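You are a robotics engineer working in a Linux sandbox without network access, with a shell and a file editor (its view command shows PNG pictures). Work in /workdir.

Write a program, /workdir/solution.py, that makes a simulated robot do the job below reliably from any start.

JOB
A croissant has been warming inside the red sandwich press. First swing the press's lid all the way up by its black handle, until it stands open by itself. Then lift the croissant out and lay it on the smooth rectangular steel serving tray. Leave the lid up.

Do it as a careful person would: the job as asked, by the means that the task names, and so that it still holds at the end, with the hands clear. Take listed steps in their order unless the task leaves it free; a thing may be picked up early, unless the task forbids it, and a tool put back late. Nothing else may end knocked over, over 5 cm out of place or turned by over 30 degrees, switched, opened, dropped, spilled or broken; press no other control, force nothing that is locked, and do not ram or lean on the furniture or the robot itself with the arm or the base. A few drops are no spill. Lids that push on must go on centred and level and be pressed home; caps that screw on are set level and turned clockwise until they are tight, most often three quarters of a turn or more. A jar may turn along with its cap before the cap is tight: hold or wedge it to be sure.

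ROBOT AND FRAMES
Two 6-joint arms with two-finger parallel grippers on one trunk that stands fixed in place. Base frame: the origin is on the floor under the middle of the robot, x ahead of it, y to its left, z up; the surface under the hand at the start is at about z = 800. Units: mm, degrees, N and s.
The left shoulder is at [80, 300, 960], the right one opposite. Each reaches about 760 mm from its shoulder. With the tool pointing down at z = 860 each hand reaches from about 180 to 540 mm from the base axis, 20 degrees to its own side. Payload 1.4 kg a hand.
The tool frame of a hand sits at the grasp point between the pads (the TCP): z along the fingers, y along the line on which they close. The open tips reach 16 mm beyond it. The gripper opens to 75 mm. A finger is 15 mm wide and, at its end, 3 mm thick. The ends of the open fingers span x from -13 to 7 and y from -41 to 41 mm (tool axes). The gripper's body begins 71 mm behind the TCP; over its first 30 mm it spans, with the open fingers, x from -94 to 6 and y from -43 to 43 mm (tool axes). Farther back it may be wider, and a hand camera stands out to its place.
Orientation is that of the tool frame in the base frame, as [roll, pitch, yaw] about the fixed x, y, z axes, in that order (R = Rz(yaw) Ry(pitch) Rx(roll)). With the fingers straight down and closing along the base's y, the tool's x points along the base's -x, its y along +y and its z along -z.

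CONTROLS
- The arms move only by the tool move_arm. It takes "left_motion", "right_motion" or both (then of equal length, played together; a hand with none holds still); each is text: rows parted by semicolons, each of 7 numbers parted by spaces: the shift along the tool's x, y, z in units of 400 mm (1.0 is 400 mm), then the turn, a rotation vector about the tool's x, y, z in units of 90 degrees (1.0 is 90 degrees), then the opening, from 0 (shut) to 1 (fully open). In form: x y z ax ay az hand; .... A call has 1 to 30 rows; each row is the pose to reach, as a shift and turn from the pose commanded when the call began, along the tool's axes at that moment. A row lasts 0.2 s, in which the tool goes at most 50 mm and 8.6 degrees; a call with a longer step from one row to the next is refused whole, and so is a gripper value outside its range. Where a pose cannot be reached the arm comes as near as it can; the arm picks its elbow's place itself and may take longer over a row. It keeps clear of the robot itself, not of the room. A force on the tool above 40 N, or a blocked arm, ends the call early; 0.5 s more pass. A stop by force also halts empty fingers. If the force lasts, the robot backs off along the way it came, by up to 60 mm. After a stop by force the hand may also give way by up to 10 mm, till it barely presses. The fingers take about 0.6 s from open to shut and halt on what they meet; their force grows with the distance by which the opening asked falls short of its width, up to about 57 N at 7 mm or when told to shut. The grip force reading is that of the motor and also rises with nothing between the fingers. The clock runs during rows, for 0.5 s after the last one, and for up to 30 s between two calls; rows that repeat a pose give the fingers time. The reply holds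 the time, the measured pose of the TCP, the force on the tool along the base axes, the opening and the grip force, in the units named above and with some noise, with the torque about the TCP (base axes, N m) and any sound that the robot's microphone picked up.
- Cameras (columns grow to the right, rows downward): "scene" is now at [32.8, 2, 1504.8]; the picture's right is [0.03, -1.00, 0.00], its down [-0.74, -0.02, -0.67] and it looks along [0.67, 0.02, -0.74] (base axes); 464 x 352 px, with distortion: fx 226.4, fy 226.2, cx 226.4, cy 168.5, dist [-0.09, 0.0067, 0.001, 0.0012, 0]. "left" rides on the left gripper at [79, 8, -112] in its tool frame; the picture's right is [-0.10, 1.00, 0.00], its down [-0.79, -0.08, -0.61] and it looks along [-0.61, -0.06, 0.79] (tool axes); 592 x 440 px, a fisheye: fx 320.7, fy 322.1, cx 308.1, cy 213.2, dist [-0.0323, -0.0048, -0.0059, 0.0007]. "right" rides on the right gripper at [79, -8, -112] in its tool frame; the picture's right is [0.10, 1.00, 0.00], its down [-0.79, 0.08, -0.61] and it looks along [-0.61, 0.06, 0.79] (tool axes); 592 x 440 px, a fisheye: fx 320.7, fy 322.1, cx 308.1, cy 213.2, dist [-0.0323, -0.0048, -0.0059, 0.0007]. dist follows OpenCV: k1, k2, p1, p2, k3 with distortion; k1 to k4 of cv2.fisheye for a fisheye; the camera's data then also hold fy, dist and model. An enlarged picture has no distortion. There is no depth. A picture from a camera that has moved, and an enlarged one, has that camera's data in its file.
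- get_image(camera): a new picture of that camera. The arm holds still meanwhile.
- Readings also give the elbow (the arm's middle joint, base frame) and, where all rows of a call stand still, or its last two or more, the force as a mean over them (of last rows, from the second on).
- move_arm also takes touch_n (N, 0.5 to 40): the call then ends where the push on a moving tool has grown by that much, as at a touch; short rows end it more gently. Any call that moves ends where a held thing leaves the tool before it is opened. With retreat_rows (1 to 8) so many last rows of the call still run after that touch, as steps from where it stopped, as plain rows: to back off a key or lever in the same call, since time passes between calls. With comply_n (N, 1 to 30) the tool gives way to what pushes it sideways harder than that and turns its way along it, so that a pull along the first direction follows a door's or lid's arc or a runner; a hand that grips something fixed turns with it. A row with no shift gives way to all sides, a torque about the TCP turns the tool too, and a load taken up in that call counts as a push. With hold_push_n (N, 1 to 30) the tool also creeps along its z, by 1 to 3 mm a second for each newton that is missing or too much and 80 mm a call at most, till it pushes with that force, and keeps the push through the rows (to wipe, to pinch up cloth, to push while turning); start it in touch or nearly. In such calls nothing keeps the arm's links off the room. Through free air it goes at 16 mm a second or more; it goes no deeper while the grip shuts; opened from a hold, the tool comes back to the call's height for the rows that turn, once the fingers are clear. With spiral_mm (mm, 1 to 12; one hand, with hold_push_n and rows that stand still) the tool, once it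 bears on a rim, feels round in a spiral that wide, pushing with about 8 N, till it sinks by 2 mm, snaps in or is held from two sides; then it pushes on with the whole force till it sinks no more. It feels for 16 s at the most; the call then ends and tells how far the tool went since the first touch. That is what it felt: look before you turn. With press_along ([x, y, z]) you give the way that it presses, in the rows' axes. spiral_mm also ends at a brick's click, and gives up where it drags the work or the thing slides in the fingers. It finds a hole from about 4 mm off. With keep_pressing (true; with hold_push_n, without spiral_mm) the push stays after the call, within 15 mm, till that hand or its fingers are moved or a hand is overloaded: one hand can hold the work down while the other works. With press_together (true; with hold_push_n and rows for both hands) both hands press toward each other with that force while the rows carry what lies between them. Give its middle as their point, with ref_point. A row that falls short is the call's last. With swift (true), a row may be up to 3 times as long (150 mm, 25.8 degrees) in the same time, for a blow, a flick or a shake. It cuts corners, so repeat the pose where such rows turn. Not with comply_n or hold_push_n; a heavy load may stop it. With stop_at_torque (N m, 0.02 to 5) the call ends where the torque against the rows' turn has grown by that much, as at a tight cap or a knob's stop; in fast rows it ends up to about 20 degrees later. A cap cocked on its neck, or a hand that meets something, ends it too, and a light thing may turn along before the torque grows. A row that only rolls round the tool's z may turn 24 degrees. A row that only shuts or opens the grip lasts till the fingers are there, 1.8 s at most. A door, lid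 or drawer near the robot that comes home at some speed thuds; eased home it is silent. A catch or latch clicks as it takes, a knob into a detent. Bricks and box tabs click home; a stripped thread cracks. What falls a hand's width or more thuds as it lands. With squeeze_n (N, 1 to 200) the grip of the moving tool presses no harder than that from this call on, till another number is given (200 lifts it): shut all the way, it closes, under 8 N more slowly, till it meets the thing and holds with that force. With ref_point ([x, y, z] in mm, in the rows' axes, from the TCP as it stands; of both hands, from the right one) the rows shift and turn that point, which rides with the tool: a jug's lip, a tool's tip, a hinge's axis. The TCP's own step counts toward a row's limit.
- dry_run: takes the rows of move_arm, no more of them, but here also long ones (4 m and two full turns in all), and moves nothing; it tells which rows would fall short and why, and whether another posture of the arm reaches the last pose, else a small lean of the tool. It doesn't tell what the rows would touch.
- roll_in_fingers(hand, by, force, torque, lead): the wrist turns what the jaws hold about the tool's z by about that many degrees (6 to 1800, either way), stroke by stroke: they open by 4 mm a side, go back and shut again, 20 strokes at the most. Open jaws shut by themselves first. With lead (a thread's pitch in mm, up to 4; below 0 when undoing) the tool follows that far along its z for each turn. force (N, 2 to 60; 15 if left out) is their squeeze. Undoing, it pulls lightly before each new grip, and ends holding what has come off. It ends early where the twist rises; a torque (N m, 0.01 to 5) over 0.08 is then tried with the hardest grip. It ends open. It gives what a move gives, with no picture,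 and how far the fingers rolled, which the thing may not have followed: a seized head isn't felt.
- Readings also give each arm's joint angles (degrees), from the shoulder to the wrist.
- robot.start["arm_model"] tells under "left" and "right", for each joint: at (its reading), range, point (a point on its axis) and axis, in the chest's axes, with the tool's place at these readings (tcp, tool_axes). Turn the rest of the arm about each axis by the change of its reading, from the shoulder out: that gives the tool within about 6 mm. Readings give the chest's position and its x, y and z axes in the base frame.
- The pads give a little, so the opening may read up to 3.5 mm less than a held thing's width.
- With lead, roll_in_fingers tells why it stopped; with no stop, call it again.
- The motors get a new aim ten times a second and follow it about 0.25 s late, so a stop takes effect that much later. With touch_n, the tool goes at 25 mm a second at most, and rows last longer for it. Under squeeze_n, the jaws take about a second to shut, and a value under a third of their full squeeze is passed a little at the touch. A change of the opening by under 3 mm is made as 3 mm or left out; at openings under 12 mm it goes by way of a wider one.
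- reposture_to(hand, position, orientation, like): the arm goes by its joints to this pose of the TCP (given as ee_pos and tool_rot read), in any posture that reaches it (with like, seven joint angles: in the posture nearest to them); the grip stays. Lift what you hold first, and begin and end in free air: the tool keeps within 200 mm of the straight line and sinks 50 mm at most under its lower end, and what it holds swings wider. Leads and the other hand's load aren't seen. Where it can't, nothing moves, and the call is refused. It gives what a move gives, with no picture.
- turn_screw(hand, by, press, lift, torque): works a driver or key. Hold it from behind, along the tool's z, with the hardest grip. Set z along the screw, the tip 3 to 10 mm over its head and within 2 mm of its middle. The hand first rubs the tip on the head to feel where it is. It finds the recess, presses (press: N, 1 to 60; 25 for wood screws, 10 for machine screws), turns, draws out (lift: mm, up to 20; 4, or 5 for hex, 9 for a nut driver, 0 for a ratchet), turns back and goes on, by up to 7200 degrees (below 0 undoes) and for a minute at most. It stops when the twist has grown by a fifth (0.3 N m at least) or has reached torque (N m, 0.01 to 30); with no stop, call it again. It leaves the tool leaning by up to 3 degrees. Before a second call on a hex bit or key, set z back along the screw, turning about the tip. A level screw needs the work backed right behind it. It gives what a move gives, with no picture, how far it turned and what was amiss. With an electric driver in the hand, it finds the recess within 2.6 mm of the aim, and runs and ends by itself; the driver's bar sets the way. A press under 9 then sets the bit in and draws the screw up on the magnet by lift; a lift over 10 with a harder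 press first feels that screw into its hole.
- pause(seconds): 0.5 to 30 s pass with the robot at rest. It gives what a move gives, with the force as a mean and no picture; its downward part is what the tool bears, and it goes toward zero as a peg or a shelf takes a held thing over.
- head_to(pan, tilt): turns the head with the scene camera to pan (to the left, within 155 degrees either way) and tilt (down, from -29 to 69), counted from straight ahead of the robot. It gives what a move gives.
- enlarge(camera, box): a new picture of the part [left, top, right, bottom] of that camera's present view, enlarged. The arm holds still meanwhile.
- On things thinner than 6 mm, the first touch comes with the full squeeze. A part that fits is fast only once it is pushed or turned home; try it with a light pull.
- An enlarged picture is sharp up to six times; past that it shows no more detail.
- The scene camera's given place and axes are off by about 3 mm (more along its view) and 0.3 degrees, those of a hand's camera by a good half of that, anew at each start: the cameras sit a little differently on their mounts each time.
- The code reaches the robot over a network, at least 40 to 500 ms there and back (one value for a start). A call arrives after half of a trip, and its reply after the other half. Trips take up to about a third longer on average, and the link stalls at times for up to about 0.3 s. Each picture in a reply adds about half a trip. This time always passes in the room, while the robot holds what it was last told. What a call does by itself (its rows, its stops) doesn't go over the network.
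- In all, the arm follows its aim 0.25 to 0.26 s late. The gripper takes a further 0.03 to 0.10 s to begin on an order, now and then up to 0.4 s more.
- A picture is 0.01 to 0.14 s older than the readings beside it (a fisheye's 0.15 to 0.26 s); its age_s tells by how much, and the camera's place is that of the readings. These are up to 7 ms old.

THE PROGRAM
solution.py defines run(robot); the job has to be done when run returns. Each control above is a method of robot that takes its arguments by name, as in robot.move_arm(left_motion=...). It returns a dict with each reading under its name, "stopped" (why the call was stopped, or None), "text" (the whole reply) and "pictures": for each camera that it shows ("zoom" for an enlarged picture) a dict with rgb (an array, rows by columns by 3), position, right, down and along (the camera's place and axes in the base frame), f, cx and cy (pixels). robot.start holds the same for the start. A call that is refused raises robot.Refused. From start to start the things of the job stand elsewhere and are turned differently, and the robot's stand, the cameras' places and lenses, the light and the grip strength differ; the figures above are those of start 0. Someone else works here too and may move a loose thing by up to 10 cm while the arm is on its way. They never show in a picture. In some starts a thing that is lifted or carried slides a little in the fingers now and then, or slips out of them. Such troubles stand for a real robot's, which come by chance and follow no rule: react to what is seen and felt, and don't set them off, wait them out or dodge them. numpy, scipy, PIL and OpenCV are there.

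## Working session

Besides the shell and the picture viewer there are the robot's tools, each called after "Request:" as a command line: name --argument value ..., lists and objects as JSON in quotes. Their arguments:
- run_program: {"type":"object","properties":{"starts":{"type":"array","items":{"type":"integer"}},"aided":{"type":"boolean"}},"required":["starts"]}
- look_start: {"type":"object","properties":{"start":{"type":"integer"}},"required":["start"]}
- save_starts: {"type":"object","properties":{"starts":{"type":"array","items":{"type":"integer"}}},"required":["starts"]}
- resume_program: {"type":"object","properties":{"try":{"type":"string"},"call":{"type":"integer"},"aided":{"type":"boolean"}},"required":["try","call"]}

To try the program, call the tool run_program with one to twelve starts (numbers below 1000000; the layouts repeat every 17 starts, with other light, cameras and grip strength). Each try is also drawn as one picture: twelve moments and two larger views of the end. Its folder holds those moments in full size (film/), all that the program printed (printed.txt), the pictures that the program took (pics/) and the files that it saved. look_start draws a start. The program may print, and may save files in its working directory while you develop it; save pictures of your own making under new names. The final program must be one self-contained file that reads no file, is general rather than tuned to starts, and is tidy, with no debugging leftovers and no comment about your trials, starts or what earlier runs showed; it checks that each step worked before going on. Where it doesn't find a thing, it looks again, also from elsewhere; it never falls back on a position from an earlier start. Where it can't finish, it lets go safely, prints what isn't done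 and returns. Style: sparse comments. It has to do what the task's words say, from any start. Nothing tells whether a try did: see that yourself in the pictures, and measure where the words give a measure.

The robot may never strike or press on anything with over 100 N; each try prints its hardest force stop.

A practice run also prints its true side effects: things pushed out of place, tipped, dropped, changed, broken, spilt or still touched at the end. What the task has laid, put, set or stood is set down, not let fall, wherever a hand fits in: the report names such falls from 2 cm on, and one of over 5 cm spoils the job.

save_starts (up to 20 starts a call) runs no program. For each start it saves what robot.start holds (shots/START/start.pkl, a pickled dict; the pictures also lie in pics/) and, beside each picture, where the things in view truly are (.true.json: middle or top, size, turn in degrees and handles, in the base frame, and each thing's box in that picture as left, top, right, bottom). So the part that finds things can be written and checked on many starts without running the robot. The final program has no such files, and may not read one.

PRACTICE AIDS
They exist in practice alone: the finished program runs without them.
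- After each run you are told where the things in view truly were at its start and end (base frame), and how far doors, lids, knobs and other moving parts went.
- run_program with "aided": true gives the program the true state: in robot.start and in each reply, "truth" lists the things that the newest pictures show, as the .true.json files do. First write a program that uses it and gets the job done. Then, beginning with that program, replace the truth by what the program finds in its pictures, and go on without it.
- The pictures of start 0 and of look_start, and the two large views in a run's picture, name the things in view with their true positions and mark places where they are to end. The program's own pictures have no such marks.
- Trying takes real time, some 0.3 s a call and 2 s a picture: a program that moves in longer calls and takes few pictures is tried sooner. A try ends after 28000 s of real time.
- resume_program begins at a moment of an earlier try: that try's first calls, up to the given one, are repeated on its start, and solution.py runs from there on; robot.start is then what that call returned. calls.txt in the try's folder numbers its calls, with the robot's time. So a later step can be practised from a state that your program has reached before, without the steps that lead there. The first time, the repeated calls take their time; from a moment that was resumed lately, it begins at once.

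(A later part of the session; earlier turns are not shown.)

View /workdir/dev/e27.png

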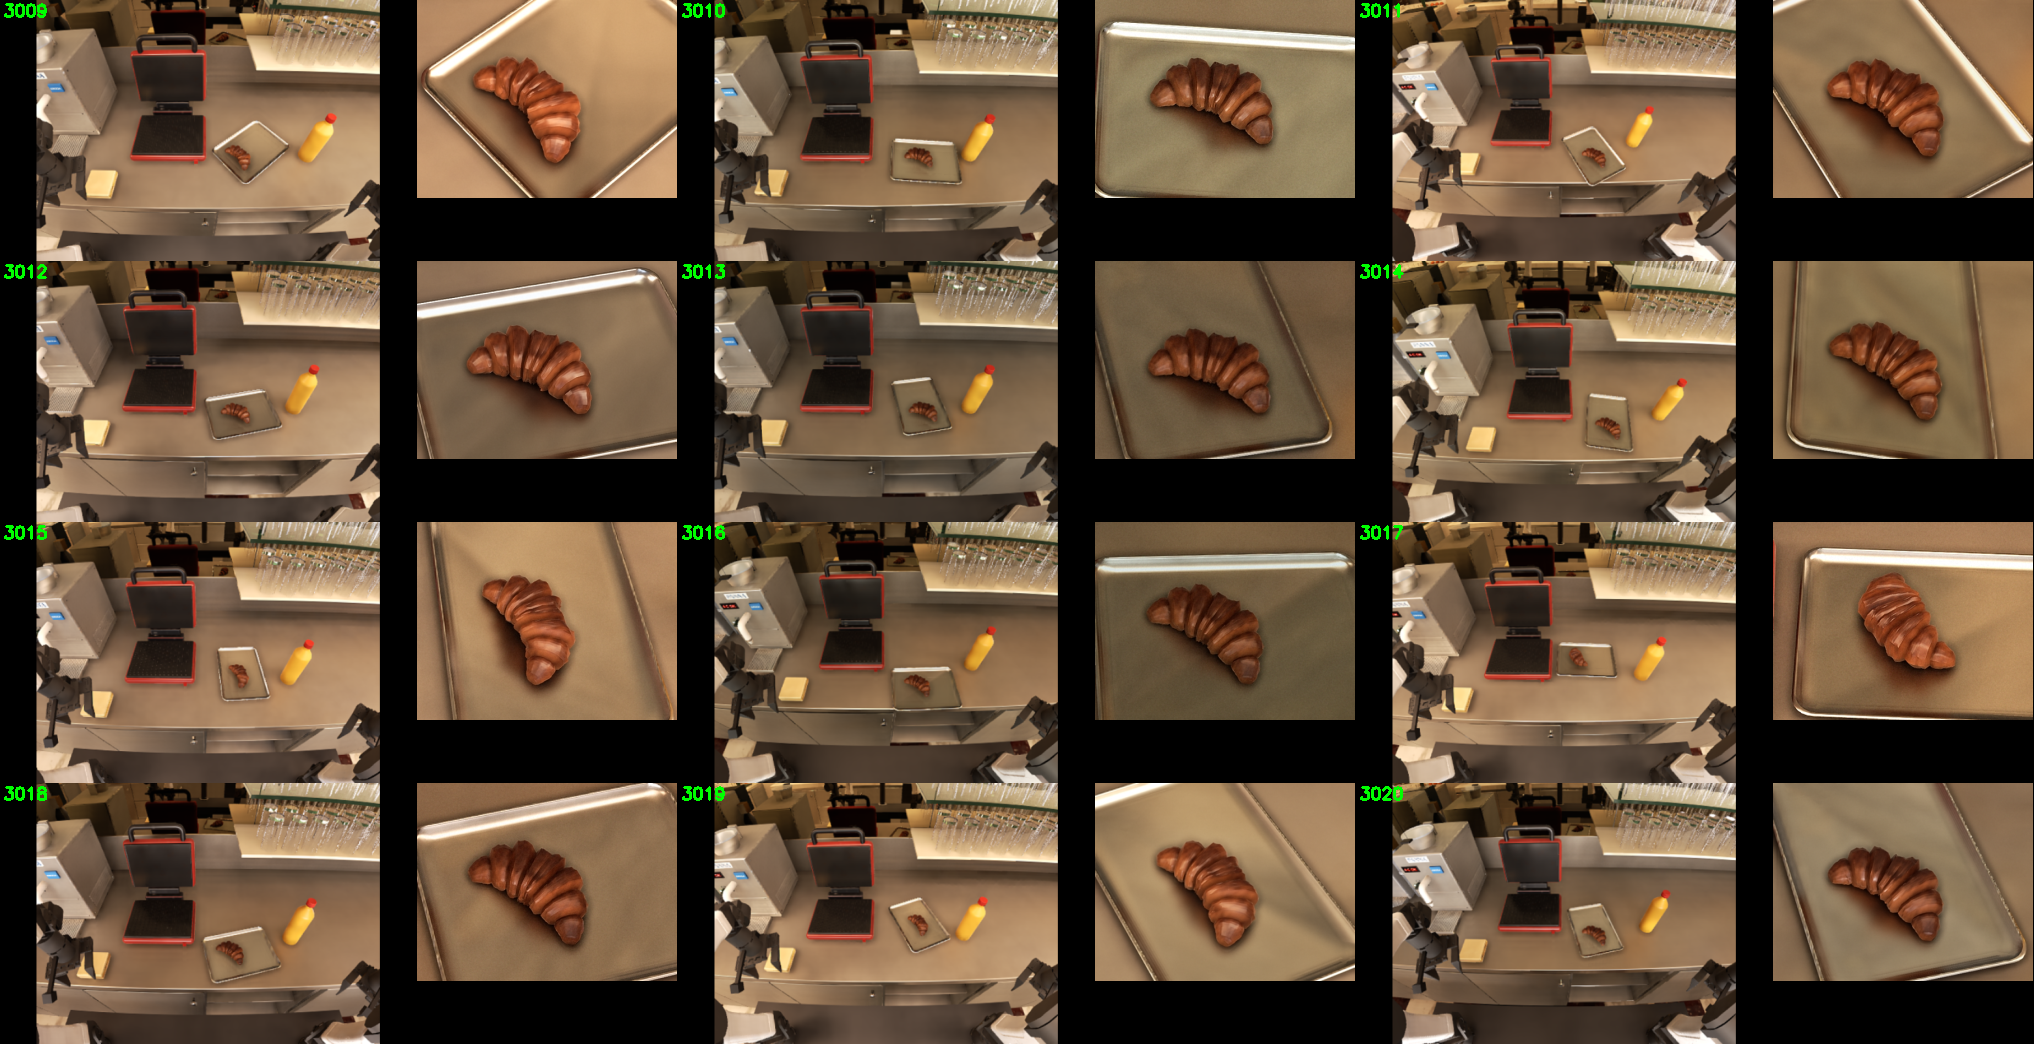

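View /workdir/dev/e28.png

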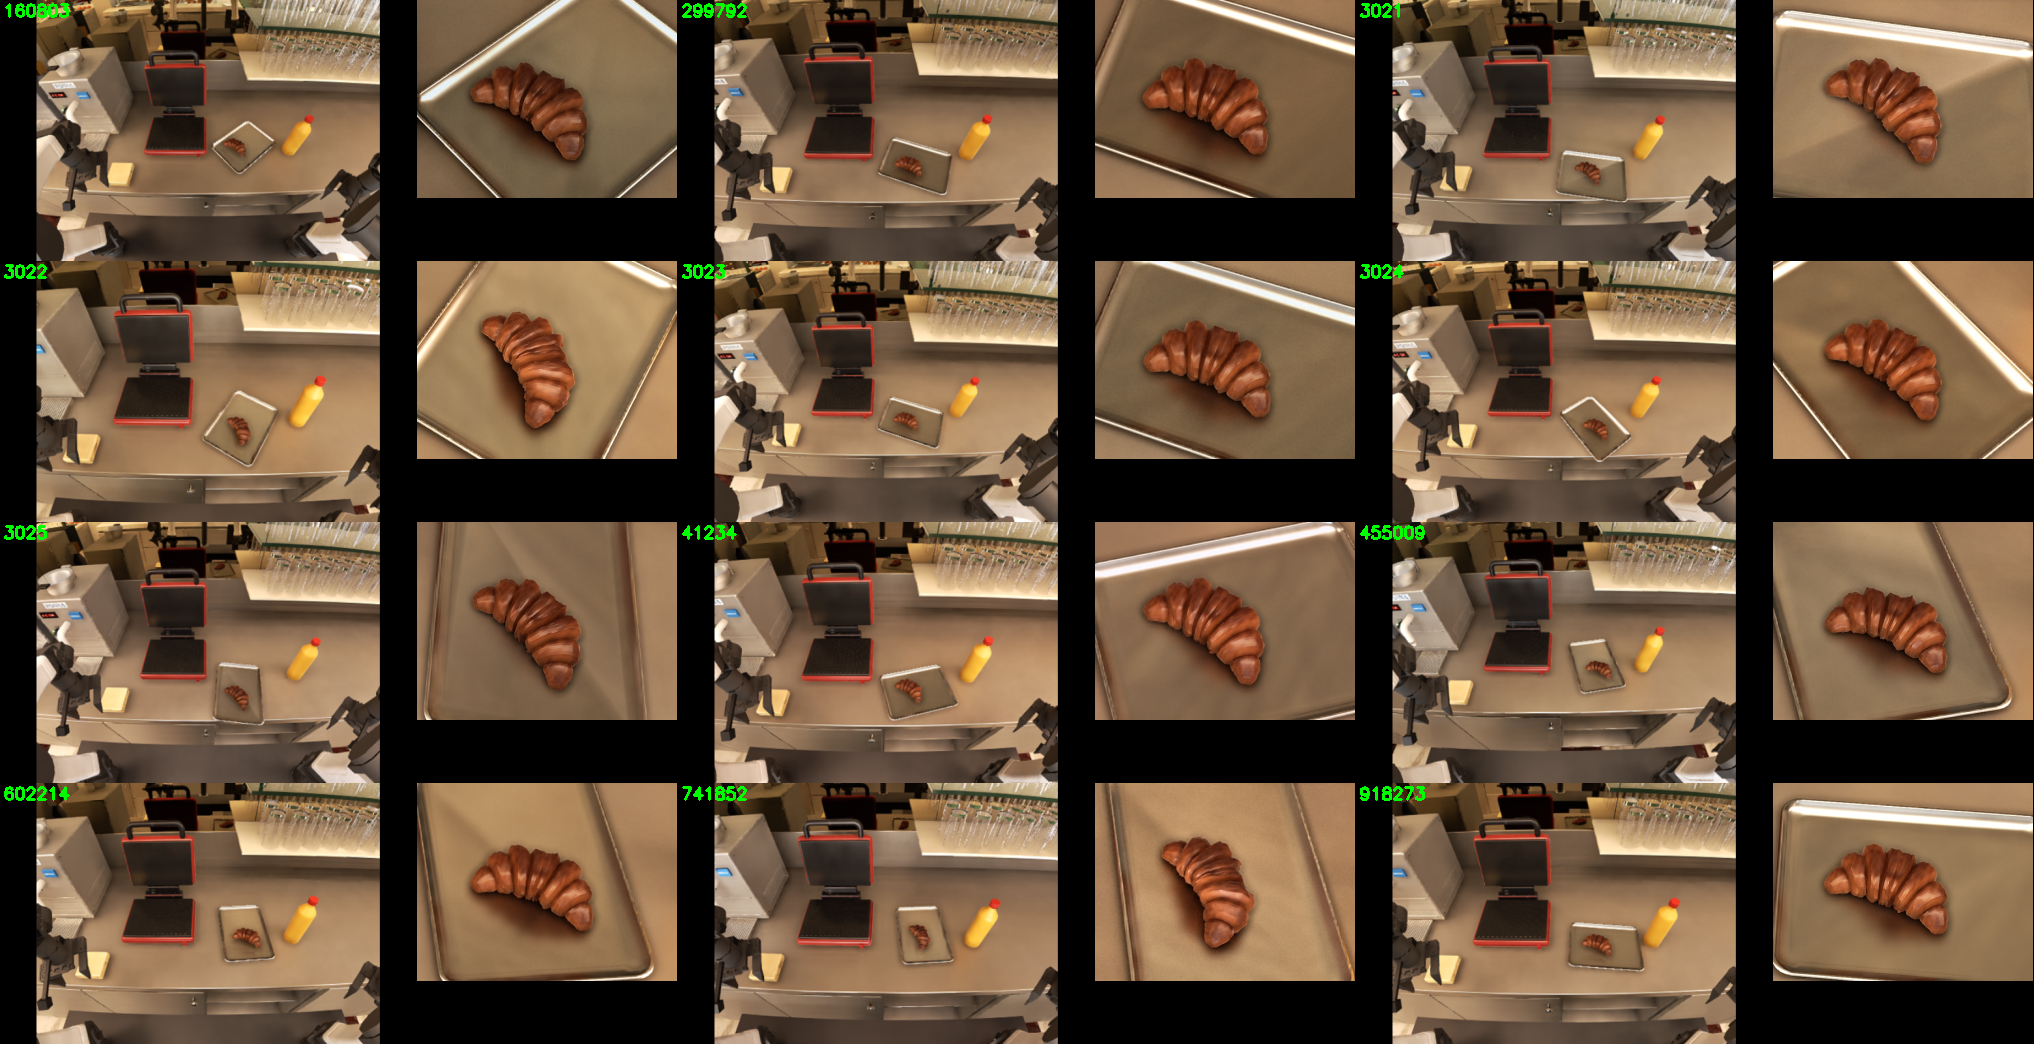

